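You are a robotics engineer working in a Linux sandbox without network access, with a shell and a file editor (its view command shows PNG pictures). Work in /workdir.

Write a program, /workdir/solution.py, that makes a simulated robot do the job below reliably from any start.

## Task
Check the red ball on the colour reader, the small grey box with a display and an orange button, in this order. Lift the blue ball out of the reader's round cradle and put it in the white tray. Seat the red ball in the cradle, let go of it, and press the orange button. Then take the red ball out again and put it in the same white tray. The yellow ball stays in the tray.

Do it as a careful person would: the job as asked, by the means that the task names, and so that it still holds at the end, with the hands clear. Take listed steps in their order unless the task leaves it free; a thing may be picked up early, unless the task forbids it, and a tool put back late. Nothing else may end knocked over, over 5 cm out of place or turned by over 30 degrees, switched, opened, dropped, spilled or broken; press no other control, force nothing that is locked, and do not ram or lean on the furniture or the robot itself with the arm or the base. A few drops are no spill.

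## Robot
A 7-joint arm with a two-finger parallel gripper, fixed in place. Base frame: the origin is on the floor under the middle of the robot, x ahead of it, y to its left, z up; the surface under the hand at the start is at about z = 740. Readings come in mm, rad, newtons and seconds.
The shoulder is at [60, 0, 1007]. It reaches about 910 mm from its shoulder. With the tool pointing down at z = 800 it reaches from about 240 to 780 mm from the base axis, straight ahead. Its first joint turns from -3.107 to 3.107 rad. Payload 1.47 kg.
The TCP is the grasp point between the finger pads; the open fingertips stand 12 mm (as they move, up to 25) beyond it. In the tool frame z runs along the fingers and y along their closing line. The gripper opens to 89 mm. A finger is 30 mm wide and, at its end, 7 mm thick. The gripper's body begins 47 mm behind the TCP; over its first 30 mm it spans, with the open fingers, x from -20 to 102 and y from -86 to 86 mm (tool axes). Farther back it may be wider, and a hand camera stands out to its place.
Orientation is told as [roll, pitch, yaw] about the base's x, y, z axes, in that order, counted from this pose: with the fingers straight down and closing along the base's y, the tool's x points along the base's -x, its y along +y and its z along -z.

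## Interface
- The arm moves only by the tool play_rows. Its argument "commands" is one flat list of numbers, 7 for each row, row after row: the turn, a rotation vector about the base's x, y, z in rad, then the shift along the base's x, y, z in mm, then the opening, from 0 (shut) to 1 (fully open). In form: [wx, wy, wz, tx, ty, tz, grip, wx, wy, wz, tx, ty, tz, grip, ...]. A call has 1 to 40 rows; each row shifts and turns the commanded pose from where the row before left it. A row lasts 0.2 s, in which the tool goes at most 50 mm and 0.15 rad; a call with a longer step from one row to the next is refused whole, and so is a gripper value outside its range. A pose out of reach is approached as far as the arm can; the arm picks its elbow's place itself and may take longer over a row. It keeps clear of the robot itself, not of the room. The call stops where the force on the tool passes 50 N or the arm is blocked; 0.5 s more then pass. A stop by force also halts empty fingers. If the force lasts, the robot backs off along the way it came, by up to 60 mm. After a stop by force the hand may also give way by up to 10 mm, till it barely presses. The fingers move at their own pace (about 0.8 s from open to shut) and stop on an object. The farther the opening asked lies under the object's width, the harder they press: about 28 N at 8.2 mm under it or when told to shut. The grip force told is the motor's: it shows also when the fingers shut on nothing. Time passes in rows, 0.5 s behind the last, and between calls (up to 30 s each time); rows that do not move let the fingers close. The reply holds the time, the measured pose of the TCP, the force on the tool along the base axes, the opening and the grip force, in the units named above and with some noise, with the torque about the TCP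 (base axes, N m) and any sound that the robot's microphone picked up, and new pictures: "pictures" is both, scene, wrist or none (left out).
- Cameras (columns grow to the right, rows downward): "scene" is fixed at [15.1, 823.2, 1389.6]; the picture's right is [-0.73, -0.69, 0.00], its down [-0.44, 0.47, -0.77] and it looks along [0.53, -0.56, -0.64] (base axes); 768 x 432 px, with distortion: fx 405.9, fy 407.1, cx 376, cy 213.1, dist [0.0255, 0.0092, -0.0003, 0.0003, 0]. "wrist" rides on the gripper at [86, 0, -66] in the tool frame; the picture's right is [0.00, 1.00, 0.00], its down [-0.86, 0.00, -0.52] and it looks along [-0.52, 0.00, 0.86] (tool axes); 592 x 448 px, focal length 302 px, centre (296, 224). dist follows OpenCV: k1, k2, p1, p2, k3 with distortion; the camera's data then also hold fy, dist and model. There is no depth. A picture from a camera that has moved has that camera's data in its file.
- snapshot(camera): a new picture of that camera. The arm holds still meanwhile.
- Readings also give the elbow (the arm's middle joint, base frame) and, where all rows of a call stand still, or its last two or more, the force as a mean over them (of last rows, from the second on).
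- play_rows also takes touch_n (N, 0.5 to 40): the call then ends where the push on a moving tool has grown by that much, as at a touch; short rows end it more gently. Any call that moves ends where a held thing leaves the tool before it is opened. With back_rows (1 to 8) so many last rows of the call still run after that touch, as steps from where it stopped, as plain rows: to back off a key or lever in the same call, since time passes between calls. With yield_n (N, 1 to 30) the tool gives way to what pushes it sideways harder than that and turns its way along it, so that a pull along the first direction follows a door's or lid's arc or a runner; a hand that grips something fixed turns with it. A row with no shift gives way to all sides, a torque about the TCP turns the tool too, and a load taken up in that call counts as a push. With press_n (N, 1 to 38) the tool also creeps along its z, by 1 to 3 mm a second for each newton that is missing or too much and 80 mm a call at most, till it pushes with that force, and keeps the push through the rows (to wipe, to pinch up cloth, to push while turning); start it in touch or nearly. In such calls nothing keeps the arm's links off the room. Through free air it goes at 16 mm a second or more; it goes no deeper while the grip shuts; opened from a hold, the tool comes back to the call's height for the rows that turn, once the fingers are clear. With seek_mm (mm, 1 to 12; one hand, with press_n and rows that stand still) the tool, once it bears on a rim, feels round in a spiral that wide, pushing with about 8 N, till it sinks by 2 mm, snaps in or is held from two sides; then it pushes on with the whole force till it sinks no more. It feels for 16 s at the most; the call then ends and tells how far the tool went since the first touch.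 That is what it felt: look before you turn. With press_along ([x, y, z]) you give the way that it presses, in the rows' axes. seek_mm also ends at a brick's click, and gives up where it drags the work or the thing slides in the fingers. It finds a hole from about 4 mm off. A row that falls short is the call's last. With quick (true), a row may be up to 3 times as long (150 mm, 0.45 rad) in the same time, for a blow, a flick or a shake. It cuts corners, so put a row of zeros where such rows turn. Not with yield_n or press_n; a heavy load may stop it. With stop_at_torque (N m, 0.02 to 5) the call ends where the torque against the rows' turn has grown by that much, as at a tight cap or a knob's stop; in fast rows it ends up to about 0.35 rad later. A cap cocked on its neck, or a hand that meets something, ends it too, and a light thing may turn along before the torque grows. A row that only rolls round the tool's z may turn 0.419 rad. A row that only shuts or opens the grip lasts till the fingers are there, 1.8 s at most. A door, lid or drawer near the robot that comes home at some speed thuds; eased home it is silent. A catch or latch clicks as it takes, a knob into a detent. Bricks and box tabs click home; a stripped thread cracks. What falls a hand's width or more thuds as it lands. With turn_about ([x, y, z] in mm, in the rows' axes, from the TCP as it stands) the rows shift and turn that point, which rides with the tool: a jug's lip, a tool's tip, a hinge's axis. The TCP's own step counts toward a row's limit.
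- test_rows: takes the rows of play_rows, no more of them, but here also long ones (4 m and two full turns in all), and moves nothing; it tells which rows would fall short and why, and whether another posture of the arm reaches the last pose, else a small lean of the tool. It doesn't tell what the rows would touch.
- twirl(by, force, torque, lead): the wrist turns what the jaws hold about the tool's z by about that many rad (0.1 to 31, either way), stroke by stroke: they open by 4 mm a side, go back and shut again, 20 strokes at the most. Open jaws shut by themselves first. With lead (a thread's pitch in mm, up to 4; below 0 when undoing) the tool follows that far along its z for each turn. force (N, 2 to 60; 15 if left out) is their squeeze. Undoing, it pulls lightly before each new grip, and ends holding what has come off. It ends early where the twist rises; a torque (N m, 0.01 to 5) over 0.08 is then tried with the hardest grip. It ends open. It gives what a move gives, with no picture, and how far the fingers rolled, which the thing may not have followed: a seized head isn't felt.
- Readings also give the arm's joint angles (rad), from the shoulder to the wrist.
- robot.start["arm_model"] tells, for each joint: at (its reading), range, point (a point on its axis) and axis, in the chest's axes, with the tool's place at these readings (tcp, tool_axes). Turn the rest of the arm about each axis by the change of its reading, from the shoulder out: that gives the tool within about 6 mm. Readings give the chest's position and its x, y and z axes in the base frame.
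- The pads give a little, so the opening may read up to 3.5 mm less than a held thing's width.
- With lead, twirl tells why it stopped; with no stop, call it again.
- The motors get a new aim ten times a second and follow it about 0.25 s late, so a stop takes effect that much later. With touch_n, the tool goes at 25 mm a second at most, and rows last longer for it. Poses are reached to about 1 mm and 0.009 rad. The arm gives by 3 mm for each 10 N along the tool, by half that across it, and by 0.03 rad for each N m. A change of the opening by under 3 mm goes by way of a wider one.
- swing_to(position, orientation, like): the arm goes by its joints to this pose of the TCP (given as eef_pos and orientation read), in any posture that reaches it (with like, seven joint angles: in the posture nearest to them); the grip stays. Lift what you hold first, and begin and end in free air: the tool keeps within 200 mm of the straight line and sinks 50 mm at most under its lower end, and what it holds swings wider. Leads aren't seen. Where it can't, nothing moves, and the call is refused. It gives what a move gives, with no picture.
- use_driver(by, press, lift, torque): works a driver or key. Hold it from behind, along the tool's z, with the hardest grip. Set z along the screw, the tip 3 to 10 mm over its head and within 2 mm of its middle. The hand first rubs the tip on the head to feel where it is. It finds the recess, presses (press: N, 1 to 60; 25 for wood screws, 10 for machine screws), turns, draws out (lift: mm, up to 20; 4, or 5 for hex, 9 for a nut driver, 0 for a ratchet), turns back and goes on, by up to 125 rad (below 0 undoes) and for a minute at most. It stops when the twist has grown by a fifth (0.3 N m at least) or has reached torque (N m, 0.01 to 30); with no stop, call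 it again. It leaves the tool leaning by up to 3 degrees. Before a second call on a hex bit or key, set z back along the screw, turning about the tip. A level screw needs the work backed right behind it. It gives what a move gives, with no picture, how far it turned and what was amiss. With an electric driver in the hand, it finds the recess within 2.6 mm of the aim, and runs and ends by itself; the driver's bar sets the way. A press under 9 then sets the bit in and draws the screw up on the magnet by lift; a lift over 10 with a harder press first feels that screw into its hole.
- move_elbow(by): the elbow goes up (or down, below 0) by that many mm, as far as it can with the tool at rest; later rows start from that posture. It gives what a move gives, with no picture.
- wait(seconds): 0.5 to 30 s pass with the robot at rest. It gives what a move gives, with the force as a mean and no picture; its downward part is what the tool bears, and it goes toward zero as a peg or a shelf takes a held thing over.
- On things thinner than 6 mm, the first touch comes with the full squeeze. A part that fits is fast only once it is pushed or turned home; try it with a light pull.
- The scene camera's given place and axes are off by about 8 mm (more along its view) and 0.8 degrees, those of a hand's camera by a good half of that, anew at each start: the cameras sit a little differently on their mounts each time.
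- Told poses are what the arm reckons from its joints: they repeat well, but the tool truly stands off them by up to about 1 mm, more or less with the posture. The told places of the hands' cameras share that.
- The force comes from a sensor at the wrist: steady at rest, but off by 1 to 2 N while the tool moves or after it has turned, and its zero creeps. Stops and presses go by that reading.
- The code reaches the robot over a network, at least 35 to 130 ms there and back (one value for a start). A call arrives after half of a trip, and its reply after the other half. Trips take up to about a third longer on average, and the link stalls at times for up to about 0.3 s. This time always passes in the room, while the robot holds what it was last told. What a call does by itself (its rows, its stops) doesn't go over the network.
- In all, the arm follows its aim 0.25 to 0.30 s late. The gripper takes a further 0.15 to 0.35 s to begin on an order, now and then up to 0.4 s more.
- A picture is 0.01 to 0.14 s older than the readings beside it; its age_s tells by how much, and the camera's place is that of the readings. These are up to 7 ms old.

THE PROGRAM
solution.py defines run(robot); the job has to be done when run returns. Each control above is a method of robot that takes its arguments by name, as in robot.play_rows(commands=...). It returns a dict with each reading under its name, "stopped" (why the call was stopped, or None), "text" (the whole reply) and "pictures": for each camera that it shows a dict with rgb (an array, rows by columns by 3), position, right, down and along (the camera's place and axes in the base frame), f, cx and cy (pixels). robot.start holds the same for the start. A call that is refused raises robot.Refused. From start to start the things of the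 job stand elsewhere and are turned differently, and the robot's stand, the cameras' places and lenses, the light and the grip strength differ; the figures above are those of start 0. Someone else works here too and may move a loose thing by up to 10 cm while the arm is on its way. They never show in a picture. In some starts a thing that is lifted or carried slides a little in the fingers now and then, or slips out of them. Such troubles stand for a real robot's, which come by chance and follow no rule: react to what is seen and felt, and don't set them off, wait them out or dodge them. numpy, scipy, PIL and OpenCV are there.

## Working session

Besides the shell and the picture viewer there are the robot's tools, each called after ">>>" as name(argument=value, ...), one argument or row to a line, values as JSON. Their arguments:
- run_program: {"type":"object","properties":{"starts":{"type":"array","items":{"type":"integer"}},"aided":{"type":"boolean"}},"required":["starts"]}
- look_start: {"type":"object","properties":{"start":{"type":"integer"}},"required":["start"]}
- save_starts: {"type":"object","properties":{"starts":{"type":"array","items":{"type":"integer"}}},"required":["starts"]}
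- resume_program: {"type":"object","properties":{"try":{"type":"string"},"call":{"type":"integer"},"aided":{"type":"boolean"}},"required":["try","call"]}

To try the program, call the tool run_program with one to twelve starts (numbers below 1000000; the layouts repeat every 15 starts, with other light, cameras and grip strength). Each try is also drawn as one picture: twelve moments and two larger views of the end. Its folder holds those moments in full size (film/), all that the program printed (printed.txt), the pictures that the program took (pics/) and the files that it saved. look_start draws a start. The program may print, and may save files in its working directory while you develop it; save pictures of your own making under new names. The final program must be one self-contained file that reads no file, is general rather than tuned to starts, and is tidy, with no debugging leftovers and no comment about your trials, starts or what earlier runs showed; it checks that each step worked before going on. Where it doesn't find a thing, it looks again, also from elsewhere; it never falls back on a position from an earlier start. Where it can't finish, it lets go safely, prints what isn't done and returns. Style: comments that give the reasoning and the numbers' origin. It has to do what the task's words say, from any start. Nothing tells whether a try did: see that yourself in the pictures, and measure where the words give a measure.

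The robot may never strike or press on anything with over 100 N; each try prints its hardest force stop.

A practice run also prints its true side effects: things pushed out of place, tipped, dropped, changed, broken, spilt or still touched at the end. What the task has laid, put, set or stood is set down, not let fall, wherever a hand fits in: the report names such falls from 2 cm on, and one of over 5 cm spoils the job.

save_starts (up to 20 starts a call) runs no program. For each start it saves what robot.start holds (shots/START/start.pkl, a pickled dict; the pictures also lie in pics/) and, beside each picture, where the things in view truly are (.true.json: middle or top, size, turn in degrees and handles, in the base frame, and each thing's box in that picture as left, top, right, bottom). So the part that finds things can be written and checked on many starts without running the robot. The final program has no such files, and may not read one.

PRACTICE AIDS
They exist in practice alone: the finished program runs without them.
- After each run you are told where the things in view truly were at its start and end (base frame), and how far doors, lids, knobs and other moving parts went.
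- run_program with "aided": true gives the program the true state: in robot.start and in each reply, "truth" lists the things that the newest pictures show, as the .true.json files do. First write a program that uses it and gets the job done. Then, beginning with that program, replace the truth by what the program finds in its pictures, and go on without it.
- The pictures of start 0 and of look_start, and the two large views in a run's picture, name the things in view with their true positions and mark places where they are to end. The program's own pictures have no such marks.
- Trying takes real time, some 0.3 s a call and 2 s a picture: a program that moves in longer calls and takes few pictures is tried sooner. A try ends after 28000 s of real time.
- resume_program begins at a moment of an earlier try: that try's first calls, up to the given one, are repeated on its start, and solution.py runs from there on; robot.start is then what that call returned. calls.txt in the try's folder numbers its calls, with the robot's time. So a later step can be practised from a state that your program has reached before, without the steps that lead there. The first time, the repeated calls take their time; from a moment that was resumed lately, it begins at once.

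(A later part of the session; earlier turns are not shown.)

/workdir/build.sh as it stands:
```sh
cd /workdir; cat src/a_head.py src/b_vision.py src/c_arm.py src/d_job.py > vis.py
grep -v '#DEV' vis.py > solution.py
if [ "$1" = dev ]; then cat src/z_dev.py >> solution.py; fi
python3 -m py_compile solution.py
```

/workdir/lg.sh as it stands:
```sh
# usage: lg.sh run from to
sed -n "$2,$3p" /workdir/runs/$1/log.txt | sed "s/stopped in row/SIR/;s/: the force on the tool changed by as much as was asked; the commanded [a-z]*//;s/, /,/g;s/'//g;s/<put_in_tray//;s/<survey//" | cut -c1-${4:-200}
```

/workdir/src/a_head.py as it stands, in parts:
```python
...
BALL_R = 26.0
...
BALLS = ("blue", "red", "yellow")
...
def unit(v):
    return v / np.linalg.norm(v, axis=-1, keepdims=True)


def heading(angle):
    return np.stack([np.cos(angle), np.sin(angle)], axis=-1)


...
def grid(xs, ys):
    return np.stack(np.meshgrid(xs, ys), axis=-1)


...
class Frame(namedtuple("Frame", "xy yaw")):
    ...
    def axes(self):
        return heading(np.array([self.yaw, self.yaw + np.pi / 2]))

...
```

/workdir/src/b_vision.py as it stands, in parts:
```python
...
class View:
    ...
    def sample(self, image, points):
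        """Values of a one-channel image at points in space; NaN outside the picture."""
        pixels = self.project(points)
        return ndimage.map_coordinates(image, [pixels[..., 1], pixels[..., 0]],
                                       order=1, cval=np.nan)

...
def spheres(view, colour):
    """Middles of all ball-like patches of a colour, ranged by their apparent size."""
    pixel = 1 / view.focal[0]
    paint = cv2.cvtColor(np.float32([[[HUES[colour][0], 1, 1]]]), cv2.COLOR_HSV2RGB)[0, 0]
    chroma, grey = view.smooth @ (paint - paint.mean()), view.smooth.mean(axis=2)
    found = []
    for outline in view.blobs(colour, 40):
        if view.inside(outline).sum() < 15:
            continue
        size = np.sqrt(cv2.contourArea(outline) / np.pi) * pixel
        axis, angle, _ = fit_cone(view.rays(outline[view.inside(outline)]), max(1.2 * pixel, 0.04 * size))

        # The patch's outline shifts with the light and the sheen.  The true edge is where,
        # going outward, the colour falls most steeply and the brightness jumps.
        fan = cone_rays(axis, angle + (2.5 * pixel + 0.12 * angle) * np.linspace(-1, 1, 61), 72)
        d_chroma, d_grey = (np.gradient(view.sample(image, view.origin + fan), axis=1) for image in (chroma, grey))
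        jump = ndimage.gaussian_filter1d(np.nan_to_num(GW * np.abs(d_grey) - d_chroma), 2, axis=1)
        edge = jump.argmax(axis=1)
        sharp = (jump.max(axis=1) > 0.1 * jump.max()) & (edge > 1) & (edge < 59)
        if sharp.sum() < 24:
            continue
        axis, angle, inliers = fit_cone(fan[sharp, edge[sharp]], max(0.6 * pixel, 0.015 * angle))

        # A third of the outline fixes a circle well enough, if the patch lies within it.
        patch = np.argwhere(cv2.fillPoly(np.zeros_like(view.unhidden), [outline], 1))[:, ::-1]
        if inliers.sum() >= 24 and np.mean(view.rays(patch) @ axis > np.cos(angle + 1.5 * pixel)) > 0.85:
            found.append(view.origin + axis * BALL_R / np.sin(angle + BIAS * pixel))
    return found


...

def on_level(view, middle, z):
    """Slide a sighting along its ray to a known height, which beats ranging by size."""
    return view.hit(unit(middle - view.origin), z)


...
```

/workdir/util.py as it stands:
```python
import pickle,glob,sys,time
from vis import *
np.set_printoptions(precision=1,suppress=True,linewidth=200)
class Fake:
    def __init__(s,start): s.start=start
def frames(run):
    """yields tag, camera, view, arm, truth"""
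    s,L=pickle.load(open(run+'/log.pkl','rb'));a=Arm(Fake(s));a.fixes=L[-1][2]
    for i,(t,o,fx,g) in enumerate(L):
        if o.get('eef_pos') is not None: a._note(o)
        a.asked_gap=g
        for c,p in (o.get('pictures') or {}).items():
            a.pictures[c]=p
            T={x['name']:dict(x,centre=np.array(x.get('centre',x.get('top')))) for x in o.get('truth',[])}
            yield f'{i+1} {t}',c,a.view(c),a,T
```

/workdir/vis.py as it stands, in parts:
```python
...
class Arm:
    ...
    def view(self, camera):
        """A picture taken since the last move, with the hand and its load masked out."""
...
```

```bash
cd /workdir && cat src/d_job.py
```

```text
# ---------------------------------------------------------------- planning

def finger_clearance(points, middle, facing, gap):
    """Distance, seen from above, from points to the space that the fingers sweep beside a ball."""
    local = np.abs(Frame(np.zeros(2), facing).to_local(points - middle))
    outer = gap / 2 + 2 * FINGER_HALF[1]
    return box_distance(local, [0, (outer + BALL_R) / 2], [FINGER_HALF[0], (outer - BALL_R) / 2])


def room_in_tray(spots, facings, balls):
    """Least gap that a ball and the opening fingers keep from the walls and from other balls.

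    All in the tray's frame.  Gives the walls' part shaped (facing, spot) and the balls'
    part shaped (facing, spot, ball).
    """
    corner = np.array([FINGER_HALF[0], RELEASE_GAP / 2 + 2 * FINGER_HALF[1]])
    to_walls, to_balls = [], []
    for facing in facings:
        extent = np.maximum(corner @ np.abs(Frame(np.zeros(2), facing).axes()), BALL_R)
        to_walls.append((TRAY_INNER - np.abs(spots) - extent).min(axis=1))
        to_fingers = finger_clearance(balls, spots[:, None], facing, RELEASE_GAP)
        to_balls.append(np.minimum(to_fingers, apart(balls, spots[:, None]) - BALL_R) - BALL_R)
    return np.array(to_walls), np.array(to_balls)


# ---------------------------------------------------------------- the job

class Job:
    def __init__(self, robot):
        self.arm = Arm(robot)
        self.balls = {}        # colour -> middle, as last seen
        self.reader = None
        self.tray = None
        self.desk = None       # the reader's first pose; its y points to the back of the desk
        self.taken_from = None  # where the ball in the hand lay

    # ---- knowing where things are

    def in_tray(self, place):
        return self.tray is not None and box_distance(self.tray.to_local(place), 0, TRAY_INNER) < -15

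    def on_reader(self, place):
        return self.reader is not None and box_distance(self.reader.to_local(place), *READER_BODY) < 0

    def sight(self, view, colour):
        """Note and return where a resting ball shows in a picture; None if it doesn't."""
        middle = find_ball(view, colour)
        if middle is None:
            return None
        if np.linalg.norm(middle - view.origin) < 300:  # near enough to trust the size to 6 mm
            raised = middle[2] > (IN_TRAY + IN_CRADLE) / 2
        else:
            raised = self.on_reader(on_level(view, middle, IN_CRADLE))
        if raised:
            z = IN_CRADLE
        elif colour == "yellow" or self.in_tray(on_level(view, middle, IN_TRAY)):
            z = IN_TRAY
        else:
            z = ON_DESK
        self.balls[colour] = on_level(view, middle, z)
        return self.balls[colour]

    def awkwardness(self, place, facings):
        """Cost of each facing at a place, on the scale of mm of clearance given up."""
        cost = 0.5 * np.abs(facings - self.arm.facing)
        # A leaning tool dips what is on its near side: the camera may sink 15 mm, a finger 8.
        roll, dip = facings - bearing(place), np.sin(lean_at(place))
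        cost += 2 * np.maximum(-CAMERA_OUT * dip * np.cos(roll) - 15, 0)
        cost += 4 * np.maximum(45 * dip * np.abs(np.sin(roll)) - 8, 0)
        if self.desk is not None:
            # The screens begin some 300 mm behind the reader; the camera is turned away from them.
            behind = self.desk.to_local(place[:2] + CAMERA_OUT * heading(facings))[:, 1]
            cost += 0.2 * np.maximum(behind - 230, 0)
        return cost

    def look_from(self, place, z):
        """A wrist picture from above a place."""
        target = at_height(place, z)
        facings = facings_at(target)
        self.arm.travel(target, facings[self.awkwardness(target, facings).argmin()])
        return self.arm.view("wrist")

    def views(self, last_place):
        """Pictures in which to look for a thing: from here, from above its last place, then all round.

        `last_place` is a function, because each picture may bring a better guess.
        """
        yield self.arm.view("wrist")
        yield self.arm.view("scene")
        for back, z in ((30, SURVEY_Z), (90, SURVEY_Z + 60)):
            place = last_place()
            if place is not None:
                yield self.look_from(place[:2] - back * heading(bearing(place)), z)
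                yield self.arm.view("scene")
        # Arcs near the robot, where the air is free: first looking outward, then sideways.
        side = np.copysign(1, self.arm.facing - bearing(self.arm.place))
        for radius, roll, angles in ((400, MAX_ROLL, (0.6, 1.3, -0.1)), (520, 1.2, (0.1, 0.6, 1.1, 1.5))):
            for angle in angles:
                place = SHOULDER[:2] + radius * heading(angle)
                self.arm.travel(at_height(place, SURVEY_Z + 80), angle + side * roll)
                yield self.arm.view("wrist")
                yield self.arm.view("scene")

    def locate_ball(self, colour):
        for view in self.views(lambda: self.balls.get(colour)):
            if self.sight(view, colour) is not None:
                return
        raise Missing(f"the {colour} ball is nowhere to be seen")

    def locate_tray(self):
        """The yellow ball stays in the tray and so marks it."""
        for view in self.views(lambda: self.balls.get("yellow")):
            yellow = self.sight(view, "yellow")
            tray = None if yellow is None else find_tray(view, yellow)
            if tray is not None:
                self.update_tray(view, tray)
                return
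        raise Missing("the tray is nowhere to be seen")

    def update_tray(self, view, tray):
        """Take over a new pose of the tray.  Its balls went with it, unless the picture knows better."""
        if self.tray is not None:
            tray = Frame(tray.xy, self.tray.yaw + wrap(2 * (tray.yaw - self.tray.yaw)) / 2)
        contents = {colour: self.tray.to_local(place) for colour, place in self.balls.items() if self.in_tray(place)}
        self.tray = tray
        for colour, local in contents.items():
            self.balls[colour] = at_height(tray.to_base(local), IN_TRAY)
        for colour in list(self.balls):
            self.sight(view, colour)

    def seated(self, view, colour):
        """Whether the picture shows this ball in the cradle; if so the reader's pose is renewed."""
        ball, button = self.sight(view, colour), find_button(view)
        if ball is None or button is None or ball[2] != IN_CRADLE:
            return False
        reader = reader_frame(ball, button)
        if abs(apart(ball, button) - np.linalg.norm(BUTTON_AT)) > 7:
            return False
        # A ball elsewhere on the panel could be as far from the button, but the display
        # would then not lie where this pose puts it.
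        unmoved = self.reader is not None and apart(reader.xy, self.reader.xy) < 7
        if not unmoved and read_display(view, reader) is None:
            return False
        self.reader = reader
        return True

    def locate_empty_cradle(self):
        """Find the button, then the ring at its known distance from it."""
        spokes = heading(np.arange(0, 2 * np.pi, 0.015))
        circle = np.concatenate([(np.linalg.norm(BUTTON_AT) + d) * spokes for d in np.arange(-4, 4.1)])
        for view in self.views(lambda: self.reader.xy):
            button = find_button(view)
            ring = None if button is None else find_ring(view, button[:2] + circle)
            if ring is not None:
                self.reader = reader_frame(ring, button)
                return
        raise Missing("the reader's empty cradle is nowhere to be seen")

    def survey(self):
        """Calibrate the cameras over the reader, then find the reader and the tray."""
        arm = self.arm
        pictures = [(camera, arm.view(camera)) for camera in ("scene", "wrist")]
        self.locate_ball("blue")
        side = np.copysign(1, arm.facing - bearing(arm.place))
        for roll, z in ((2.4, SURVEY_Z), (1.2, SURVEY_Z + 30), (0.0, LOOK_Z)):
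            place = self.balls["blue"]
            arm.travel(at_height(place, z), bearing(place) + side * roll)
            pictures.append(("wrist", arm.view("wrist")))
            if self.sight(pictures[-1][1], "blue") is None:
                raise Trouble("the blue ball is no longer where it was seen")

        sightings = []
        for camera, view in pictures:
            for thing, z in (("blue", IN_CRADLE), ("red", ON_DESK), ("yellow", IN_TRAY), ("button", BUTTON_Z - 1)):
                middle = find_button(view) if thing == "button" else find_ball(view, thing)
                if middle is not None:
                    sightings.append(Sighting(camera, view.picture, thing, z, (middle - view.origin) @ view.axes))
        arm.fixes = calibrate(sightings)
        for camera, view in pictures:
            for colour in BALLS:
                self.sight(View(view.picture, arm.fixes[camera]), colour)

        if not self.seated(arm.view("wrist"), "blue"):
            raise Trouble("the reader doesn't show under the blue ball")
        self.desk = self.reader
        if "yellow" in self.balls:
            place = self.balls["yellow"]
            self.look_from(place[:2] - 30 * heading(bearing(place)), SURVEY_Z)
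        self.locate_tray()

    # ---- choosing how to grip and where to put

    def facing_at_reader(self):
        """Fingers closing across the reader, the only way that clears the tower."""
        place = at_height(self.reader.xy, IN_CRADLE)
        facings = bearing(place) + wrap(self.reader.yaw + np.array([1, -1]) * np.pi / 2 - bearing(place))
        return facings[np.abs(facings - bearing(place)).argmin()]

    def facing_for_grip(self, view, colour):
        """The facing at which the fingers stay clearest of whatever lies round a loose ball."""
        ball = self.balls[colour]
        points = ball[:2] + grid(np.arange(-84, 85, 3), np.arange(-84, 85, 3)).reshape(-1, 2)

        # Keyboards, mice and leads are under 0.3 times as bright as the desk; flat tape
        # and shadows are over 0.5 times.  They are sampled at half a keyboard's height.
        raised = at_height(points, DESK + 10)
        value = view.sample(np.where(view.unhidden, view.smooth.max(axis=2), np.nan), raised)
        off_axis = np.linalg.norm(np.cross(unit(raised - view.origin), ball - view.origin), axis=1)
        value[off_axis < BALL_R + 3] = np.nan
        weight = np.nan_to_num(np.clip((0.5 - value / np.nanpercentile(value, 75)) / 0.2, 0, 1))

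        # Known things count more.  The tower is padded as it reaches up to the fingers' links.
        solid = box_distance(self.reader.to_local(points), *READER_BODY) < 0
        solid |= box_distance(self.reader.to_local(points), *READER_TOWER) < 20
        solid |= np.abs(box_distance(self.tray.to_local(points), 0, TRAY_RIM)) < 4
        for other, place in self.balls.items():
            if other != colour:
                solid |= apart(points, place) < BALL_R
        weight[solid] = 3

        facings = facings_at(ball)
        crowding = [weight @ np.maximum(15 - finger_clearance(points, ball[:2], facing, OPEN_GAP), 0) ** 2
                    for facing in facings]
        return facings[(np.sqrt(crowding) / 3 + self.awkwardness(ball, facings)).argmin()]

    def spot_in_tray(self, leave_room):
        """Place and facing with the most room in the tray, for a further ball too if asked."""
        x, y = TRAY_INNER - BALL_R - 3
        spots = grid(np.arange(-x, x + 1, 5), np.arange(-y, y + 1, 5)).reshape(-1, 2)
        facings = facings_at(self.tray.xy)[::3]
        lying = np.array([self.tray.to_local(p) for p in self.balls.values() if self.in_tray(p)]).reshape(-1, 2)
        to_walls, to_balls = room_in_tray(spots, facings - self.tray.yaw, lying)
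        room = np.minimum(to_walls, to_balls.min(axis=2, initial=np.inf))
        merit = room
        if leave_room:
            to_this = room_in_tray(spots, facings - self.tray.yaw, spots)[1]
            merit = np.minimum(room, np.minimum(room[..., None], to_this).max(axis=(0, 1)))
        places = at_height(self.tray.to_base(spots), IN_TRAY)
        cost = np.array([self.awkwardness(place, facings) for place in places]).T
        # 12 mm of room is ample, and under 3 mm something might touch.
        score = np.minimum(merit, 12) + 10 * np.minimum(room - 3, 0) - cost
        f, s = np.unravel_index(score.argmax(), score.shape)
        return places[s], facings[f]

    # ---- handling a ball

    def pick(self, colour):
        """Take a ball from wherever it lies now."""
        arm = self.arm
        if arm.holding:
            return
        arm.fingers(OPEN_GAP)
        for _ in range(8):
            if colour not in self.balls:
                self.locate_ball(colour)
            expected = self.balls[colour]
            if self.on_reader(expected):
                arm.travel(at_height(expected, LOOK_Z), self.facing_at_reader())
            else:
                self.look_from(expected, LOOK_Z)
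            view = arm.view("wrist")
            ball = self.sight(view, colour)
            if ball is None or apart(ball, expected) > 25:
                self.locate_ball(colour)
                continue
            facing = self.facing_at_reader() if self.seated(view, colour) else self.facing_for_grip(view, colour)

            # A last look with the tips 20 mm over the ball shows that it still lies there at rest.
            arm.move(tcp_for(ball, facing, [0, 0, BALL_R + tip_length(OPEN_GAP) + 20]), facing)
            again = self.sight(arm.view("wrist"), colour)
            if again is not None and apart(again, ball) < 5:
                break
        else:
            raise Trouble(f"the {colour} ball doesn't stay put")

        if arm.feel(tcp_for(again, facing, [0, 0, GRIP_DEPTH]), force=4):
            raise Trouble(f"a finger met something on the way down to the {colour} ball")
        arm.fingers(GRIP_GAP)
        if not arm.holding:
            gap = arm.gap
            arm.fingers(OPEN_GAP)
            raise Trouble(f"the fingers shut to {gap:.0f} mm, which is not a ball")
        self.taken_from = self.balls.pop(colour)
        arm.rise(CARRY_Z)

    def offset_in_hand(self, colour):
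        """The held ball's middle in tool axes, measured because it may have slid."""
        nominal = np.array([0, 0, GRIP_DEPTH])
        for middle in spheres(self.arm.view("wrist"), colour):
            offset = (middle - self.arm.place) @ self.arm.axes
            if np.linalg.norm(offset - nominal) < 25:
                return offset * [1, 0, 1]  # the fingers centre it along their closing line
        return nominal

    def set_down(self, colour, place):
        """Lower the held ball until it bears at the expected height, let go and rise."""
        arm = self.arm
        target = tcp_for(place, arm.facing, self.offset_in_hand(colour))
        if apart(target, arm.place) > 3:
            arm.move(at_height(target, arm.place[2]))
        touched = arm.feel(target - [0, 0, 8], force=3, slow=18)
        high = arm.place[2] - target[2]
        if not touched or high > 6:
            raise Trouble(f"the {colour} ball bears {high:.0f} mm too high" if touched
                          else f"the {colour} ball met no support")
        arm.fingers(RELEASE_GAP)
        self.balls[colour] = place
        arm.rise(LOOK_Z)

    def check_tray(self):
        """Renew the tray and its balls from a picture; tells whether it stood where it was known."""
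        view = self.arm.view("wrist")
        tray = confirm_tray(view, self.tray, sides_needed=2)
        if tray is None:
            self.locate_tray()
        else:
            self.update_tray(view, tray)
        return tray is not None

    # ---- the steps

    def put_in_tray(self, colour):
        arm = self.arm
        if colour in self.balls and self.in_tray(self.balls[colour]):
            self.look_from(self.tray.xy, LOOK_Z)
        else:
            self.pick(colour)
            for _ in range(6):
                place, facing = self.spot_in_tray(leave_room=colour == "blue")
                arm.travel(at_height(tcp_for(place, facing, [0, 0, GRIP_DEPTH]), CARRY_Z), facing)
                before = dict(self.balls)
                if self.check_tray() and all(apart(p, before[c]) < 5 for c, p in self.balls.items() if self.in_tray(p)):
                    break
            else:
                raise Trouble("the tray doesn't stay put")
            self.set_down(colour, place)
        self.check_tray()
        self.locate_ball(colour)
        if not self.in_tray(self.balls[colour]):
            raise Trouble(f"the {colour} ball doesn't lie in the tray")

    def seat_red(self):
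        arm = self.arm
        self.pick("red")
        near = grid(np.arange(-8, 8.1, 0.5), np.arange(-8, 8.1, 0.5)).reshape(-1, 2)
        for _ in range(4):
            arm.travel(at_height(self.reader.xy, CARRY_Z), self.facing_at_reader())
            ring = find_ring(arm.view("wrist"), self.reader.xy + near)
            if ring is not None:
                break
            self.locate_empty_cradle()
        else:
            raise Trouble("the cradle doesn't show under the hand")
        self.set_down("red", at_height(ring, IN_CRADLE))
        if not self.seated(arm.view("wrist"), "red"):
            raise Trouble("the red ball doesn't sit in the cradle")

    def press_button(self):
        """Press once with shut fingers, and leave the ball alone until the reader has answered."""
        arm = self.arm
        arm.rise(CARRY_Z)
        arm.fingers(0.0)
        for _ in range(4):
            button, facing = at_height(self.reader.to_base(BUTTON_AT), BUTTON_Z), self.facing_at_reader()
            arm.travel(at_height(button, CARRY_Z), facing)
            if not self.seated(arm.view("wrist"), "red"):
                self.locate_ball("red")
                if not self.seated(self.look_from(self.balls["red"], LOOK_Z), "red"):
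                    self.seat_red()
                    arm.fingers(0.0)
            elif apart(self.reader.to_base(BUTTON_AT), button) < 5:
                break
        else:
            raise Trouble("the reader doesn't stay put")

        # The button travels 2 mm and clicks at under 6 N; 8 mm allow for the arm's give.
        button = at_height(self.reader.to_base(BUTTON_AT), BUTTON_Z - 8)
        arm.feel(tcp_for(button, facing, [0, 0, tip_length(0)]), force=7, slow=16, back_off=20)
        clicked = "click" in str(arm.reply.get("heard"))
        arm.rise(CARRY_Z)
        for _ in range(4):
            arm.wait(1.0)
            view = arm.view("wrist")
            shown = read_display(view, self.reader) if self.seated(view, "red") else None
            if shown == "RED":
                print("The reader shows RED.")
                return
        if shown is not None or not clicked:
            raise Trouble(f"after the press the display shows {shown or 'nothing legible'}")
        print("The button clicked, but the display could not be read.")

    def check_result(self):
        """With the hand high above it, see all three balls in the tray."""
        self.look_from(self.tray.xy - 30 * heading(bearing(self.tray.xy)), SURVEY_Z)
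        self.check_tray()
        for colour in BALLS:
            self.locate_ball(colour)
            if not self.in_tray(self.balls[colour]):
                self.put_in_tray(colour)
                raise Trouble(f"the {colour} ball had left the tray")

    # ---- running them

    def attempt(self, step, tries=6):
        """Run a step, and after trouble run it again from a fresh look."""
        for left in reversed(range(tries)):
            try:
                return step()
            except Trouble as trouble:
                if not left:
                    raise
                print(f"Trying again: {trouble}.")

    def let_go_safely(self):
        """Set a ball that is still held down where it was taken, and lift the hand clear."""
        arm = self.arm
        try:
            if arm.holding:
                arm.travel(at_height(self.taken_from, CARRY_Z))
                arm.feel(at_height(self.taken_from, ON_DESK), force=3, slow=40)
                arm.fingers(RELEASE_GAP)
            arm.rise(LOOK_Z)
        except Trouble as trouble:
            print(f"While clearing the hand: {trouble}.")


def run(robot):
    job = Job(robot)
    steps = [("find the reader and the tray", job.survey),
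             ("put the blue ball in the tray", lambda: job.put_in_tray("blue")),
             ("seat the red ball in the cradle", job.seat_red),
             ("press the orange button", job.press_button),
             ("put the red ball in the tray", lambda: job.put_in_tray("red")),
             ("see all three balls in the tray", job.check_result)]
    for index, (name, step) in enumerate(steps):
        try:
            job.attempt(step)
        except (Trouble, Missing) as reason:
            job.let_go_safely()
            print(f"Stopped: {reason}. Not done: " + "; ".join(name for name, _ in steps[index:]) + ".")
            return
    print("Done: the red ball was checked and lies in the tray with the blue and the yellow one.")
```

View /workdir/start0/pics/000_scene.png

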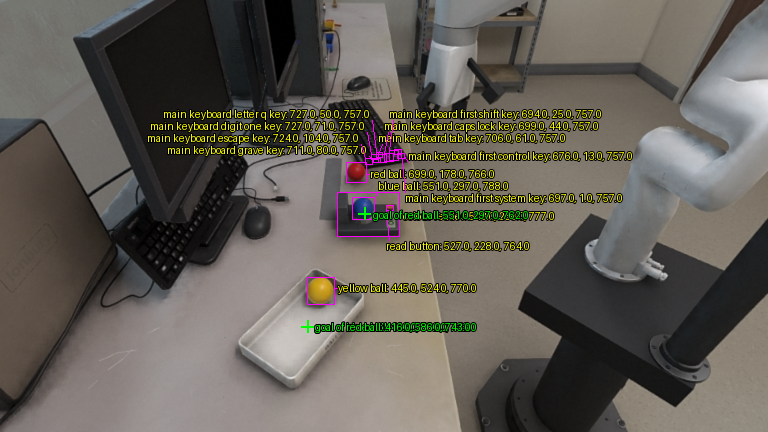

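```bash
cd /workdir && cat t4.py && ls runs runs/007_start7 && sh lg.sh 007_start1 1 70 170
```

```text
from util import *
import vis,copy
F=[]
for run in sorted(glob.glob('runs/007*')):
    for k,(t,c,v,a,T) in enumerate(frames(run)):
        if k<22:F.append((run,t,c,v,a.holding,a.place.copy(),T))
for gw,bias in((0,0),(.3,0),(.6,0)):
    vis.GW=gw;vis.BIAS=bias;E={}
    for run,t,c,v,h,pl,T in F:
        for n in BALLS:
            if n+' ball' not in T: continue
            tr=T[n+' ball']['centre'];d=np.linalg.norm(tr-v.origin);px=v.project(tr)
            k='held' if np.linalg.norm(tr-pl)<25 and c=='wrist' else 'scene' if c=='scene' else 'near' if d<300 else 'far'
            ms=spheres(v,n);e=E.setdefault(k,[[],0])
            if ms: e[0].append((np.linalg.norm(ms[0]-v.origin)-d,(26/np.linalg.norm(ms[0]-v.origin)-26/d)*v.focal[0],apart(on_level(v,ms[0],tr[2]),tr)))
            elif k=='held' or (v.inside(px) and v.unhidden[int(px[1]),int(px[0])]): e[1]+=1
    np.set_printoptions(precision=2)
    for k,(e,m) in E.items(): print(gw,k,len(e),'missed',m,*np.percentile(e,[0,10,50,90,100],axis=0).T)
runs:
002_start11
003_start0
003_start11
003_start3
004_start0
004_start11
004_start17
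004_start3
007_start1
007_start2
007_start4
007_start5
007_start6
007_start7

runs/007_start7:
calls.txt
film
film.png
log.pkl
log.txt
pics
printed.txt
solution.py
1 move<travel  3.2 [601.5,344.9,960.0] F [-0.2,-0.3,-0.2] gap 88.8 0.0   
2 view wrist None None F None gap None None   {blul: [587,333,788],baly: [514,534,757],redl: [734,213,766],cole: [587,333,762],yell: [508,466,770]}
3 move<travel  6.8 [583.2,331.0,989.7] F [-0.1,-0.3,0.8] gap 88.8 0.2   
4 view wrist None None F None gap None None   {blul: [587,333,788],baly: [514,534,757],redl: [734,213,766],cole: [587,333,762],yell: [508,466,770]}
5 move<travel  10.3 [585.3,335.9,889.5] F [0.2,-0.2,0.6] gap 88.8 0.0   
6 view wrist None None F None gap None None   {blul: [587,333,788],baly: [514,534,757],redl: [734,213,766],cole: [587,333,762],yell: [508,466,770]}
7 move<travel<look_from  13.0 [487.3,444.7,960.3] F [0.0,-0.6,0.8] gap 88.8 0.1   
8 view<look_from wrist None None F None gap None None   {blul: [587,333,788],baly: [514,534,757],redl: [734,213,766],cole: [587,333,762],yell: [508,466,770]}
9 fingers<pick  16.1 [487.7,444.5,960.1] F [0.0,0.0,1.3] gap 72.0 0.0   
10 move<travel<pick  18.2 [586.1,332.6,890.8] F [0.3,-0.4,1.1] gap 72.0 0.0   
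11 view<pick wrist None None F None gap None None   {blul: [587,333,788],baly: [514,534,757],redl: [734,213,766],cole: [587,333,762],yell: [508,466,770]}
12 move<pick  19.7 [587.4,331.7,852.5] F [0.5,-0.6,1.6] gap 72.0 0.1   
13 view<pick wrist None None F None gap None None   {blul: [587,333,788],baly: [514,534,757],redl: [734,213,766],cole: [587,333,762],yell: [508,466,770]}
14 feel<pick  22.6 [585.9,333.6,798.5] F [0.0,0.2,-0.2] gap 72.0 0.1   
15 fingers<pick  24.5 [585.7,333.8,798.5] F [0.0,0.3,0.3] gap 51.5 22.3   
16 move<rise<pick  26.1 [586.1,333.1,865.1] F [-0.1,0.1,-0.3] gap 51.5 22.6   
17 move<travel  30.1 [506.5,530.6,864.9] F [0.2,0.6,-0.6] gap 51.5 22.4   
18 view<check_tray wrist None None F None gap None None   {blul: [506,531,854],baly: [514,534,757],redl: [734,213,766],cole: [587,333,762],yell: [508,466,770]}
19 feel<set_down  36.2 [506.7,530.9,780.6] F [-0.5,-0.3,0.8] gap 51.5 22.8 SIR 15  
20 fingers<set_down  37.6 [506.8,530.9,780.6] F [0.0,-0.1,0.5] gap 64.0 0.1   
21 move<rise<set_down  39.3 [506.4,530.5,889.5] F [-0.4,-0.4,-0.2] gap 64.0 0.0   
22 view<check_tray wrist None None F None gap None None   {blul: [506,531,770],baly: [514,534,757],redl: [734,213,766],cole: [587,333,762],yell: [508,466,770]}
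23 fingers<pick<seat_red  41.0 [506.4,530.9,890.0] F [-0.8,-0.3,-0.3] gap 72.0 0.0   
24 move<travel<look_from<pick<seat_red  44.4 [734.7,211.1,889.5] F [-0.6,-0.3,-0.2] gap 72.0 0.0   
25 view<look_from<pick<seat_red wrist None None F None gap None None   {blul: [506,531,770],baly: [514,534,743],redl: [734,213,766],cole: [587,333,762]}
26 move<pick<seat_red  46.5 [731.2,212.4,830.8] F [-0.4,-0.4,-0.1] gap 72.0 0.1   
27 view<pick<seat_red wrist None None F None gap None None   {blul: [506,531,770],baly: [514,534,743],redl: [734,213,766],cole: [587,333,762]}
28 feel<pick<seat_red  49.5 [733.5,213.5,776.4] F [-0.5,-0.3,0.1] gap 72.0 0.0   
29 fingers<pick<seat_red  51.2 [734.1,213.9,777.6] F [0.1,0.1,0.9] gap 51.5 22.3   
30 move<rise<pick<seat_red  53.2 [734.4,213.5,864.2] F [-0.1,0.2,0.0] gap 51.5 22.1   
31 move<travel<seat_red  56.5 [586.5,332.3,866.1] F [0.1,-0.4,0.3] gap 51.5 22.3   
32 view<seat_red wrist None None F None gap None None   {blul: [506,531,770],baly: [514,534,757],redl: [586,332,855],cole: [587,333,762],yell: [508,466,770]}
33 feel<set_down<seat_red  61.3 [586.7,334.0,799.3] F [0.2,0.3,0.3] gap 51.5 22.0 SIR 12  
34 fingers<set_down<seat_red  63.0 [586.8,334.0,799.3] F [0.0,-0.1,0.0] gap 64.0 0.0   
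35 move<rise<set_down<seat_red  64.5 [586.6,334.5,891.2] F [0.2,-0.3,-0.5] gap 64.0 0.0   
36 view<seat_red wrist None None F None gap None None   {blul: [506,531,770],baly: [514,534,757],redl: [586,334,788],cole: [587,333,762],yell: [508,466,770]}
37 fingers<press_button  66.5 [586.6,334.4,890.7] F [-0.2,-0.2,-0.2] gap 0.0 22.5   
38 move<travel<press_button  68.0 [562.2,264.2,864.5] F [-0.1,0.0,-0.3] gap 0.0 23.0   
39 view<press_button wrist None None F None gap None None   {blul: [506,531,770],baly: [514,534,757],redl: [586,334,788],cole: [587,333,762],yell: [508,466,770]}
40 feel<press_button  73.8 [563.5,262.5,789.1] F [1.1,1.1,1.5] gap 0.0 21.6 SIR 16 click 
41 move<rise<press_button  75.5 [563.1,262.5,864.3] F [0.4,-0.2,-0.2] gap 0.0 22.6   
42 wait<press_button  77.1 [563.0,262.4,864.2] F [-0.2,0.3,-0.4] gap 0.0 22.3   
43 view<press_button wrist None None F None gap None None   {blul: [506,531,770],baly: [514,534,757],redl: [587,334,788],cole: [587,333,762],yell: [508,466,770]}
44 fingers<pick  79.3 [563.0,262.4,864.2] F [-0.3,0.2,-0.6] gap 72.0 0.1   
45 move<travel<pick  80.8 [586.1,333.2,889.2] F [0.0,0.0,-0.4] gap 72.0 0.0   
46 view<pick wrist None None F None gap None None   {blul: [506,531,770],baly: [514,534,757],redl: [587,334,788],cole: [587,333,762],yell: [508,466,770]}
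47 move<pick  82.2 [587.1,333.5,853.3] F [0.2,-0.2,0.0] gap 72.0 0.0   
48 view<pick wrist None None F None gap None None   {blul: [506,531,770],baly: [514,534,757],redl: [587,334,788],cole: [587,333,762],yell: [508,466,770]}
49 feel<pick  85.2 [586.3,334.2,798.7] F [0.4,-0.1,0.3] gap 72.0 0.1   
50 fingers<pick  86.9 [586.2,334.2,798.9] F [-0.1,-0.1,0.4] gap 51.5 22.3   
51 move<rise<pick  88.5 [586.1,334.5,864.6] F [0.4,-0.2,-0.1] gap 51.5 22.4   
52 move<travel  92.6 [532.4,588.6,864.4] F [0.1,0.0,-1.1] gap 51.5 27.5   
53 view<check_tray wrist None None F None gap None None   {blul: [506,531,770],baly: [514,534,757],redl: [533,590,860],cole: [587,333,762],yell: [508,466,770]}
54 feel<set_down  98.5 [533.4,589.3,774.8] F [0.6,0.6,0.3] gap 51.5 27.3 SIR 13  
55 fingers<set_down  100.0 [533.4,589.3,774.8] F [0.3,0.3,0.5] gap 63.7 0.0   
56 move<rise<set_down  101.8 [533.8,588.8,889.8] F [0.3,-0.4,0.2] gap 63.7 0.0   
57 view<check_tray wrist None None F None gap None None   {blul: [507,531,770],baly: [514,534,757],redl: [534,590,770],cole: [587,333,762],yell: [508,466,770]}
58 move<travel<look_from<check_result  103.7 [493.4,512.4,959.8] F [0.1,0.2,-0.7] gap 63.7 0.1   
59 view<look_from<check_result wrist None None F None gap None None   {blul: [507,531,770],baly: [514,534,757],redl: [534,590,770],cole: [587,333,762],yell: [508,466,770]
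```

```bash
cd /workdir && python3 - <<'E'
s=open('src/b_vision.py').read()
s=s.replace("GW * np.abs(d_grey)","0.3 * np.abs(d_grey)")
s=s.replace("""            found.append(view.origin + axis * BALL_R / np.sin(angle + BIAS * pixel))""","""            # The limb is shaded, which puts the steepest fall 0.4 pixel inside it.
            found.append(view.origin + axis * BALL_R / np.sin(angle + 0.4 * pixel))""")
open('src/b_vision.py','w').write(s)
E
sh build.sh dev
cat > t5.py <<'E'
from util import *
ims=[]
for run in sorted(glob.glob(sys.argv[1])):
    for k,(t,c,v,a,T) in enumerate(frames(run)):
        if not a.holding or c!='wrist': continue
        for n in BALLS:
            if n+' ball' not in T: continue
            tr=T[n+' ball']['centre']
            if np.linalg.norm(tr-a.place)>30: continue
            ms=spheres(v,n)
            print(run,t,n,(tr-a.place)@a.axes,[(m-a.place)@a.axes for m in ms])
            if not ms: ims.append(v.rgb)
if ims: cv2.imwrite('pics/held_missed.png',np.hstack(ims[:3])[...,::-1])
E
python3 t5.py 'runs/007*'
```

```text
runs/007_start1 18 view<check_tray<put_in_tray blue [ 0.5 -0.4 10.9] [array([ 0.8, -0.3, 10.5])]
runs/007_start1 32 view<seat_red red [-0.6 -0.2 11.1] [array([-0.5, -0.7, 11.2])]
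runs/007_start1 53 view<check_tray<put_in_tray red [ 0.5 -0.2  4.6] [array([ 0. , -0.4,  4.7])]
runs/007_start4 18 view<check_tray<put_in_tray blue [-0.2 -0.1 11.6] []
runs/007_start4 32 view<seat_red red [ 0.4 -0.1 11. ] [array([ 0.3, -0.5, 11.4]), array([-1353.1,   368.9,   991.7])]
runs/007_start4 53 view<check_tray<put_in_tray red [-0.1 -0.3 11.2] [array([-0.5, -1.4, 11.7])]
runs/007_start5 18 view<check_tray<put_in_tray blue [ 0.8 -0.1 10.3] [array([ 0.4,  0.1, 11.2])]
runs/007_start5 32 view<seat_red red [-0.7  0.3 10.9] [array([-0.5, -0.1, 10.9])]
runs/007_start5 53 view<check_tray<put_in_tray red [-1.3 -0.1 10.1] [array([-1.6,  0.2, 10.5]), array([-3084.6, -1070.6,  2787.6])]
runs/007_start5 56 view<check_tray<put_in_tray red [-1.5  0.4 10. ] [array([-1.8, -0.1, 10.7])]
runs/007_start5 59 view<check_tray<put_in_tray red [-1.3  0.4 10.1] [array([-1.5,  0.1, 10.7])]
runs/007_start5 62 view<check_tray<put_in_tray red [-1.3  0.4 10. ] [array([-1.7,  0.1, 10.6])]
runs/007_start5 65 view<check_tray<put_in_tray red [-1.2 -0.3 10.4] [array([-1.9,  0.1, 10.9]), array([-568. , -225.7,  511. ])]
runs/007_start5 68 view<check_tray<put_in_tray red [-1.   0.3  9.7] [array([-1.5,  0.1, 10.8]), array([-739. , -275.3,  675.8])]
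runs/007_start5 71 view<check_tray<put_in_tray red [-1.1 -0.6  9.8] [array([-1.3, -0.1, 10.7]), array([-894.1, -330.9,  814.2]), array([-1362.5,  -447.9,  1130.9])]
runs/007_start5 74 view<check_tray<put_in_tray red [-1.2 -0.7 10. ] [array([-1.4, -0.1, 10.6])]
runs/007_start5 77 view<check_tray<put_in_tray red [-0.9  0.5 10. ] [array([-1.3,  0.1, 11. ]), array([-1081. ,  -401.2,  1010.8])]
runs/007_start5 80 view<check_tray<put_in_tray red [-0.9  0.5  9.9] [array([-1.5,  0.2, 11. ]), array([-1087.8,  -362.6,   897.5])]
runs/007_start5 83 view<check_tray<put_in_tray red [-1.2 -0.4 10.6] [array([-1.7,  0.1, 10.9])]
runs/007_start5 86 view<check_tray<put_in_tray red [-1.3  0.1 10.7] [array([-1.6,  0. , 11. ])]
runs/007_start5 89 view<check_tray<put_in_tray red [-1.3  0.1 10.6] [array([-1.8,  0.3, 10.6])]
runs/007_start5 92 view<check_tray<put_in_tray red [-1.1 -0.1 10.6] [array([-1.4,  0. , 10.7])]
runs/007_start5 95 view<check_tray<put_in_tray red [-1.   0.4 10.5] [array([-1.4,  0.1, 10.9])]
runs/007_start5 98 view<check_tray<put_in_tray red [-1.   0.  10.4] [array([-1.3,  0. , 10.8])]
runs/007_start5 101 view<check_tray<put_in_tray red [-0.9  0.3 10.1] [array([-1.4,  0.2, 10.6])]
runs/007_start5 104 view<check_tray<put_in_tray red [-0.9  0.1 10.2] [array([-1.3,  0.1, 10.6])]
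runs/007_start5 107 view<check_tray<put_in_tray red [-1.   0.3 10.3] [array([-1.2,  0.1, 11. ])]
runs/007_start5 110 view<check_tray<put_in_tray red [-1.6  0.3 10.3] [array([-1.6,  0.3, 11.1]), array([-752.9, -281.2,  678.9])]
runs/007_start5 113 view<check_tray<put_in_tray red [-0.6  0.3 10.3] [array([-1.5,  0.3, 11.2])]
runs/007_start5 116 view<check_tray<put_in_tray red [-1.   0.2 10.6] [array([-1.5,  0.3, 10.7])]
runs/007_start5 119 view<check_tray<put_in_tray red [-1.4 -0.2 10.3] [array([-1.4,  0.2, 10.7])]
runs/007_start5 122 view<check_tray<put_in_tray red [-1.4  0.   9.9] [array([-1.6,  0.1, 10.6])]
runs/007_start5 125 view<check_tray<put_in_tray red [-1.4  0.  10. ] [array([-1.2,  0.2, 10.6])]
runs/007_start5 128 view<check_tray<put_in_tray red [-1.3  0.  10.2] [array([-1.5,  0.4, 10.8]), array([-1203.8,  -395.9,   991.3])]
runs/007_start5 131 view<check_tray<put_in_tray red [-0.8 -0.2 10.5] [array([-1.2,  0.1, 10.6]), array([-710.5, -264.8,  624.9])]
runs/007_start5 134 view<check_tray<put_in_tray red [-1.  -0.2  9.7] [array([-1.3,  0.2, 10.7])]
runs/007_start5 137 view<check_tray<put_in_tray red [-1.5 -0.2 10.6] [array([-1.5,  0.1, 10.7])]
runs/007_start5 140 view<check_tray<put_in_tray red [-1.5 -0.3 10.4] [array([-1.6, -0. , 10.8]), array([-449.4, -187.6,  397.7])]
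runs/007_start5 143 view<check_tray<put_in_tray red [-1.1  0.  10.2] [array([-1.2,  0.4, 10.6]), array([-449.5, -185.8,  397.1])]
runs/007_start5 146 view<check_tray<put_in_tray red [-1.3  0.1 10.4] [array([-1.4,  0.1, 10.7]), array([-706.7, -263. ,  619.4])]
runs/007_start5 149 view<check_tray<put_in_tray red [-0.7  0.  10. ] [array([-1.4,  0.3, 10.7]), array([-875. , -324.1,  800.8])]
runs/007_start5 152 view<check_tray<put_in_tray red [-0.7  0.1 10.7] [array([-1.3,  0.3, 10.9])]
runs/007_start5 155 view<check_tray<put_in_tray red [-1.3 -0.1 10.7] [array([-1.5,  0.2, 10.7])]
runs/007_start5 158 view<check_tray<put_in_tray red [-1.1 -0.   9.9] [array([-1.8,  0.1, 11. ])]
runs/007_start6 18 view<check_tray<put_in_tray blue [-1.3  0.2 11.2] []
runs/007_start6 32 view<seat_red red [-0.5  0.2 11. ] [array([ 0.1, -0.1, 11.9])]
runs/007_start6 53 view<check_tray<put_in_tray red [ 0.1  0.5 11.1] [array([ 0.2,  0.4, 11.9])]
runs/007_start7 18 view<check_tray<put_in_tray blue [1.  0.1 2.4] [array([0.3, 0.6, 2.9])]
runs/007_start7 22 view<check_tray<put_in_tray blue [1.  0.3 2.9] [array([0.8, 0.7, 2.7])]
runs/007_start7 26 view<check_tray<put_in_tray blue [0.4 0.4 3. ] [array([0.8, 1. , 2.5])]
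runs/007_start7 30 view<check_tray<put_in_tray blue [1.2 0.2 2.9] [array([0.3, 0.6, 2.9])]
runs/007_start7 34 view<check_tray<put_in_tray blue [1.2 0.3 3.1] [array([0.9, 1.1, 2.8])]
runs/007_start7 38 view<check_tray<put_in_tray blue [0.9 0.9 2.9] [array([0.8, 0.9, 2.6])]
```

View /workdir/pics/held_missed.png

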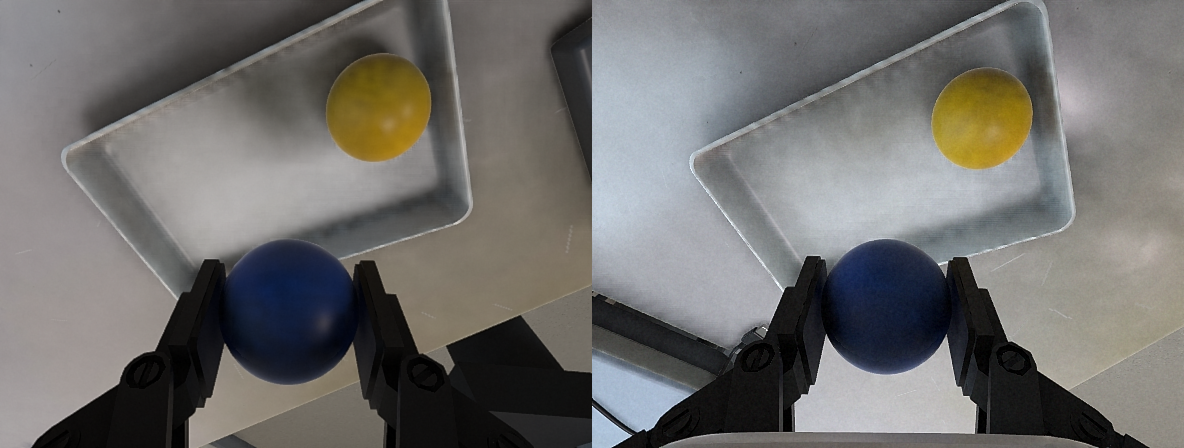

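```bash
cd /workdir && python3 - <<'E'
s=open('src/b_vision.py').read()
s=s.replace('''def on_level(view''','''def find_held_ball(view, place, axes):
    """Middle, in tool axes, of the ball between the fingers of a tool at this pose.

    The hand's shadow blackens half of the ball, so its outline is sought instead of its
    colour.  The fingers centre it along their closing line, which leaves two unknowns.
    """
    offsets = np.insert(grid(np.arange(-18, 18.1), np.arange(-12, 28.1)).reshape(-1, 2), 1, 0, axis=1)
    middles = (place + offsets @ axes.T)[:, None]
    sight = middles - view.origin
    up = unit(np.cross(sight, axes[:, 1]))
    spokes = heading(np.arange(40) * 2 * np.pi / 40)
    outward = spokes[:, :1] * up + spokes[:, 1:] * unit(np.cross(up, sight))
    radius = BALL_R / np.sqrt(1 - BALL_R ** 2 / (sight ** 2).sum(axis=2, keepdims=True))
    inner, outer = ([view.sample(channel, middles + (radius + d) * outward) for channel in cv2.split(view.smooth)]
                    for d in (-0.8, 0.8))
    step = np.linalg.norm(np.sqrt(inner) - np.sqrt(outer), axis=0)
    return offsets[np.nan_to_num(np.tanh(step / 0.3)).sum(axis=1).argmax()]


def on_level(view''')
open('src/b_vision.py','w').write(s)
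E
sh build.sh dev
cat > t5.py <<'E'
from util import *
for run in sorted(glob.glob(sys.argv[1])):
    for k,(t,c,v,a,T) in enumerate(frames(run)):
        if not a.holding or c!='wrist' or k>25: continue
        for n in BALLS:
            if n+' ball' not in T: continue
            tr=T[n+' ball']['centre']
            if np.linalg.norm(tr-a.place)>30: continue
            t0=time.time();m=find_held_ball(v,a.place,a.axes)
            print(run,t,n,(tr-a.place)@a.axes,m,round(time.time()-t0,2))
E
python3 t5.py 'runs/007*'
python3 - <<'E'
import pickle,numpy as np
np.set_printoptions(precision=2,suppress=True,linewidth=200)
for i in range(30):
    s=pickle.load(open(f'/workdir/shots/{i}/start.pkl','rb'))
    print(i,np.array(s['eef_pos']),np.array(s['orientation']),np.array(s['joint angles']),s['elbow'])
print(s['arm_model'])
E
```

```text
runs/007_start1 18 view<check_tray<put_in_tray blue [ 0.5 -0.4 10.9] [ 0.  0. 11.] 0.04
runs/007_start1 32 view<seat_red red [-0.6 -0.2 11.1] [-1.  0. 12.] 0.03
runs/007_start1 53 view<check_tray<put_in_tray red [ 0.5 -0.2  4.6] [-1.  0.  6.] 0.03
runs/007_start4 18 view<check_tray<put_in_tray blue [-0.2 -0.1 11.6] [-3.  0. 14.] 0.03
runs/007_start4 32 view<seat_red red [ 0.4 -0.1 11. ] [-1.  0. 13.] 0.03
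runs/007_start4 53 view<check_tray<put_in_tray red [-0.1 -0.3 11.2] [-3.  0. 13.] 0.03
runs/007_start5 18 view<check_tray<put_in_tray blue [ 0.8 -0.1 10.3] [-1.  0. 13.] 0.04
runs/007_start5 32 view<seat_red red [-0.7  0.3 10.9] [-2.  0. 12.] 0.03
runs/007_start5 53 view<check_tray<put_in_tray red [-1.3 -0.1 10.1] [-4.  0. 12.] 0.03
runs/007_start5 56 view<check_tray<put_in_tray red [-1.5  0.4 10. ] [-4.  0. 12.] 0.03
runs/007_start5 59 view<check_tray<put_in_tray red [-1.3  0.4 10.1] [-4.  0. 13.] 0.03
runs/007_start5 62 view<check_tray<put_in_tray red [-1.3  0.4 10. ] [-4.  0. 12.] 0.03
runs/007_start5 65 view<check_tray<put_in_tray red [-1.2 -0.3 10.4] [-4.  0. 12.] 0.03
runs/007_start6 18 view<check_tray<put_in_tray blue [-1.3  0.2 11.2] [-2.  0. 13.] 0.03
runs/007_start6 32 view<seat_red red [-0.5  0.2 11. ] [-1.  0. 13.] 0.03
runs/007_start6 53 view<check_tray<put_in_tray red [ 0.1  0.5 11.1] [-1.  0. 13.] 0.03
runs/007_start7 18 view<check_tray<put_in_tray blue [1.  0.1 2.4] [-1.  0.  4.] 0.03
runs/007_start7 22 view<check_tray<put_in_tray blue [1.  0.3 2.9] [0. 0. 4.] 0.03
runs/007_start7 26 view<check_tray<put_in_tray blue [0.4 0.4 3. ] [-1.  0.  4.] 0.03
runs/007_start7 30 view<check_tray<put_in_tray blue [1.2 0.2 2.9] [-1.  0.  4.] 0.03
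runs/007_start7 34 view<check_tray<put_in_tray blue [1.2 0.3 3.1] [-1.  0.  5.] 0.03
runs/007_start7 38 view<check_tray<put_in_tray blue [0.9 0.9 2.9] [-1.  0.  5.] 0.03
0 [ 413.7  207.  1032.1] [0. 0. 0.] [ 1.05 -0.26 -0.47  2.09 -0.12  1.28 -2.51] [65.1, -37.8, 1301.9]
1 [ 384.8  116.3 1087.2] [0. 0. 0.] [ 1.31 -0.64 -0.68  2.11 -0.38  1.56 -2.4 ] [55.0, -145.0, 1267.1]
2 [ 432.3  -24.9 1037.9] [ 0. -0.  0.] [ 1.33 -0.86 -0.96  2.14 -0.68  1.58 -2.58] [52.8, -208.1, 1219.9]
3 [458.3 -65.3 987.6] [0. 0. 0.] [-1.7  -0.92  1.14  2.16  0.81  1.51  2.3 ] [135.9, 212.0, 1202.1]
4 [ 394.   142.6 1089.7] [0. 0. 0.] [ 1.31 -0.54 -0.67  2.06 -0.32  1.52 -2.42] [62.0, -119.1, 1280.0]
5 [ 460.5  -49.5 1056.3] [0. 0. 0.] [-1.63 -0.8   1.04  2.    0.67  1.61  2.42] [115.9, 189.1, 1230.0]
6 [ 343.6  373.7 1051.6] [-0.  0.  0.] [ 0.89 -0.04  0.03  1.84  0.    1.34 -2.22] [85.1, 34.0, 1302.1]
7 [ 208.5  355.  1063.9] [0. 0. 0.] [ 1.14 -0.32  0.03  2.09  0.01  1.38 -1.98] [40.7, -38.0, 1302.3]
8 [ 378.9   98.8 1074. ] [0. 0. 0.] [ 1.15 -0.64 -0.6   2.18 -0.34  1.51 -2.48] [29.0, -140.1, 1267.9]
9 [ 159.1  422.5 1068.8] [ 0. -0.  0.] [ 1.32 -0.15  0.02  1.92  0.    1.38 -1.8 ] [61.1, 7.0, 1304.9]
10 [ 408.3  -36.6 1089.2] [0. 0. 0.] [-1.42 -0.83  0.83  2.06  0.58  1.69  2.44] [70.1, 196.1, 1231.1]
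11 [ 392.9  244.  1080.6] [0. 0. 0.] [ 0.78 -0.23 -0.13  1.95 -0.03  1.41 -2.48] [53.9, -14.9, 1304.1]
12 [390.7 283.  987.2] [0. 0. 0.] [ 0.73 -0.13 -0.02  2.12 -0.    1.15 -2.43] [72.1, 9.0, 1304.0]
13 [ 452.8  282.3 1040.8] [-0.  0.  0.] [ 0.58  0.02  0.04  1.81  0.    1.32 -2.52] [105.9, 33.0, 1299.0]
14 [ 194.5  377.6 1058.5] [-0.  0.  0.] [ 1.18 -0.27  0.04  2.05  0.01  1.35 -1.92] [47.9, -23.0, 1304.1]
15 [ 148.   424.9 1057.9] [0. 0. 0.] [ 1.36 -0.15  0.    1.95  0.    1.35 -1.78] [61.2, 6.0, 1305.0]
16 [ 362.2  148.3 1037.1] [0. 0. 0.] [ 1.13 -0.58 -0.52  2.29 -0.28  1.38 -2.41] [30.9, -121.0, 1277.0]
17 [ 365.2  284.5 1087.1] [0. 0. 0.] [ 0.72 -0.21  0.03  1.92  0.01  1.43 -2.4 ] [52.0, -4.9, 1305.0]
18 [ 367.4  134.8 1057.2] [0. 0. 0.] [ 1.11 -0.59 -0.52  2.23 -0.28  1.44 -2.44] [28.1, -123.0, 1275.8]
19 [ 448.2  114.9 1026.2] [-0.  0.  0.] [ 1.68 -0.69 -1.07  2.09 -0.6   1.46 -2.33] [124.2, -161.1, 1248.9]
20 [ 177.1  359.2 1054.2] [0. 0. 0.] [ 1.27 -0.34 -0.01  2.14 -0.    1.35 -1.88] [45.9, -47.0, 1301.0]
21 [318.4 238.8 984.3] [0. 0. 0.] [ 0.78 -0.41 -0.04  2.39 -0.02  1.16 -2.38] [11.8, -50.0, 1295.8]
22 [ 477.4  215.6 1046.2] [0. 0. 0.] [ 0.47 -0.03  0.01  1.85  0.    1.32 -2.67] [98.1, 19.8, 1301.9]
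23 [ 405.2  347.9 1027.6] [0. 0. 0.] [ 0.76  0.04  0.03  1.82 -0.    1.28 -2.35] [104.9, 45.2, 1297.9]
24 [ 243.6  454.1 1077.6] [0. 0. 0.] [ 1.18  0.04  0.01  1.68  0.    1.42 -1.96] [84.1, 59.0, 1298.0]
25 [ 439.7  302.7 1011.1] [0. 0. 0.] [ 0.6   0.03  0.08  1.88 -0.    1.23 -2.47] [108.0, 37.0, 1298.2]
26 [ 431.5   88.9 1035.6] [0. 0. 0.] [ 1.52 -0.72 -0.96  2.14 -0.57  1.48 -2.38] [95.0, -171.9, 1248.1]
27 [ 391.5   -9.6 1073. ] [-0.  0.  0.] [ 0.93 -0.7  -0.67  2.18 -0.41  1.55 -2.74] [-7.0, -144.9, 1257.9]
28 [366.5 364.3 985.5] [0. 0. 0.] [ 0.84  0.01  0.03  1.98  0.    1.16 -2.27] [95.9, 42.0, 1299.1]
29 [ 370.7  177.1 1071.3] [0. 0. 0.] [ 1.05 -0.46 -0.42  2.14 -0.18  1.43 -2.44] [36.0, -86.1, 1291.1]
{'at': [1.05383, -0.45972, -0.42028, 2.13855, -0.18396, 1.4296, -2.44329], 'range': [[-3.05433, 3.05433], [-2.02458, 2.05949], [-3.05433, 3.05433], [-0.05236, 3.15905], [-3.05433, 3.05433], [-1.65806, 3.10669], [-3.05433, 3.05433]], 'point': [[60.0, 0.0, 0.0], [60.0, 0.0, 0.0], [-4.3, -113.0, 262.6], [35.6, -86.3, 283.8], [312.5, 128.0, 311.2], [312.5, 128.0, 311.2], [370.7, 176.9, 214.2]], 'axis': [[0.0, 0.0, 1.0], [-0.8694, 0.4942, 0.0], [-0.2193, -0.3858, 0.8962], [-0.6131, 0.769, 0.181], [0.7578, 0.6372, -0.1403], [-0.6436, 0.7654, 0.0], [0.0003, 0.0002, -1.0]], 'slides': [False, False, False, False, False, False, False], 'tcp': [370.7, 177.0, 64.4], 'tool_axes': [[-1.0, -0.0008, -0.0003], [-0.0008, 1.0, 0.0002], [0.0003, 0.0002, -1.0]]}
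```

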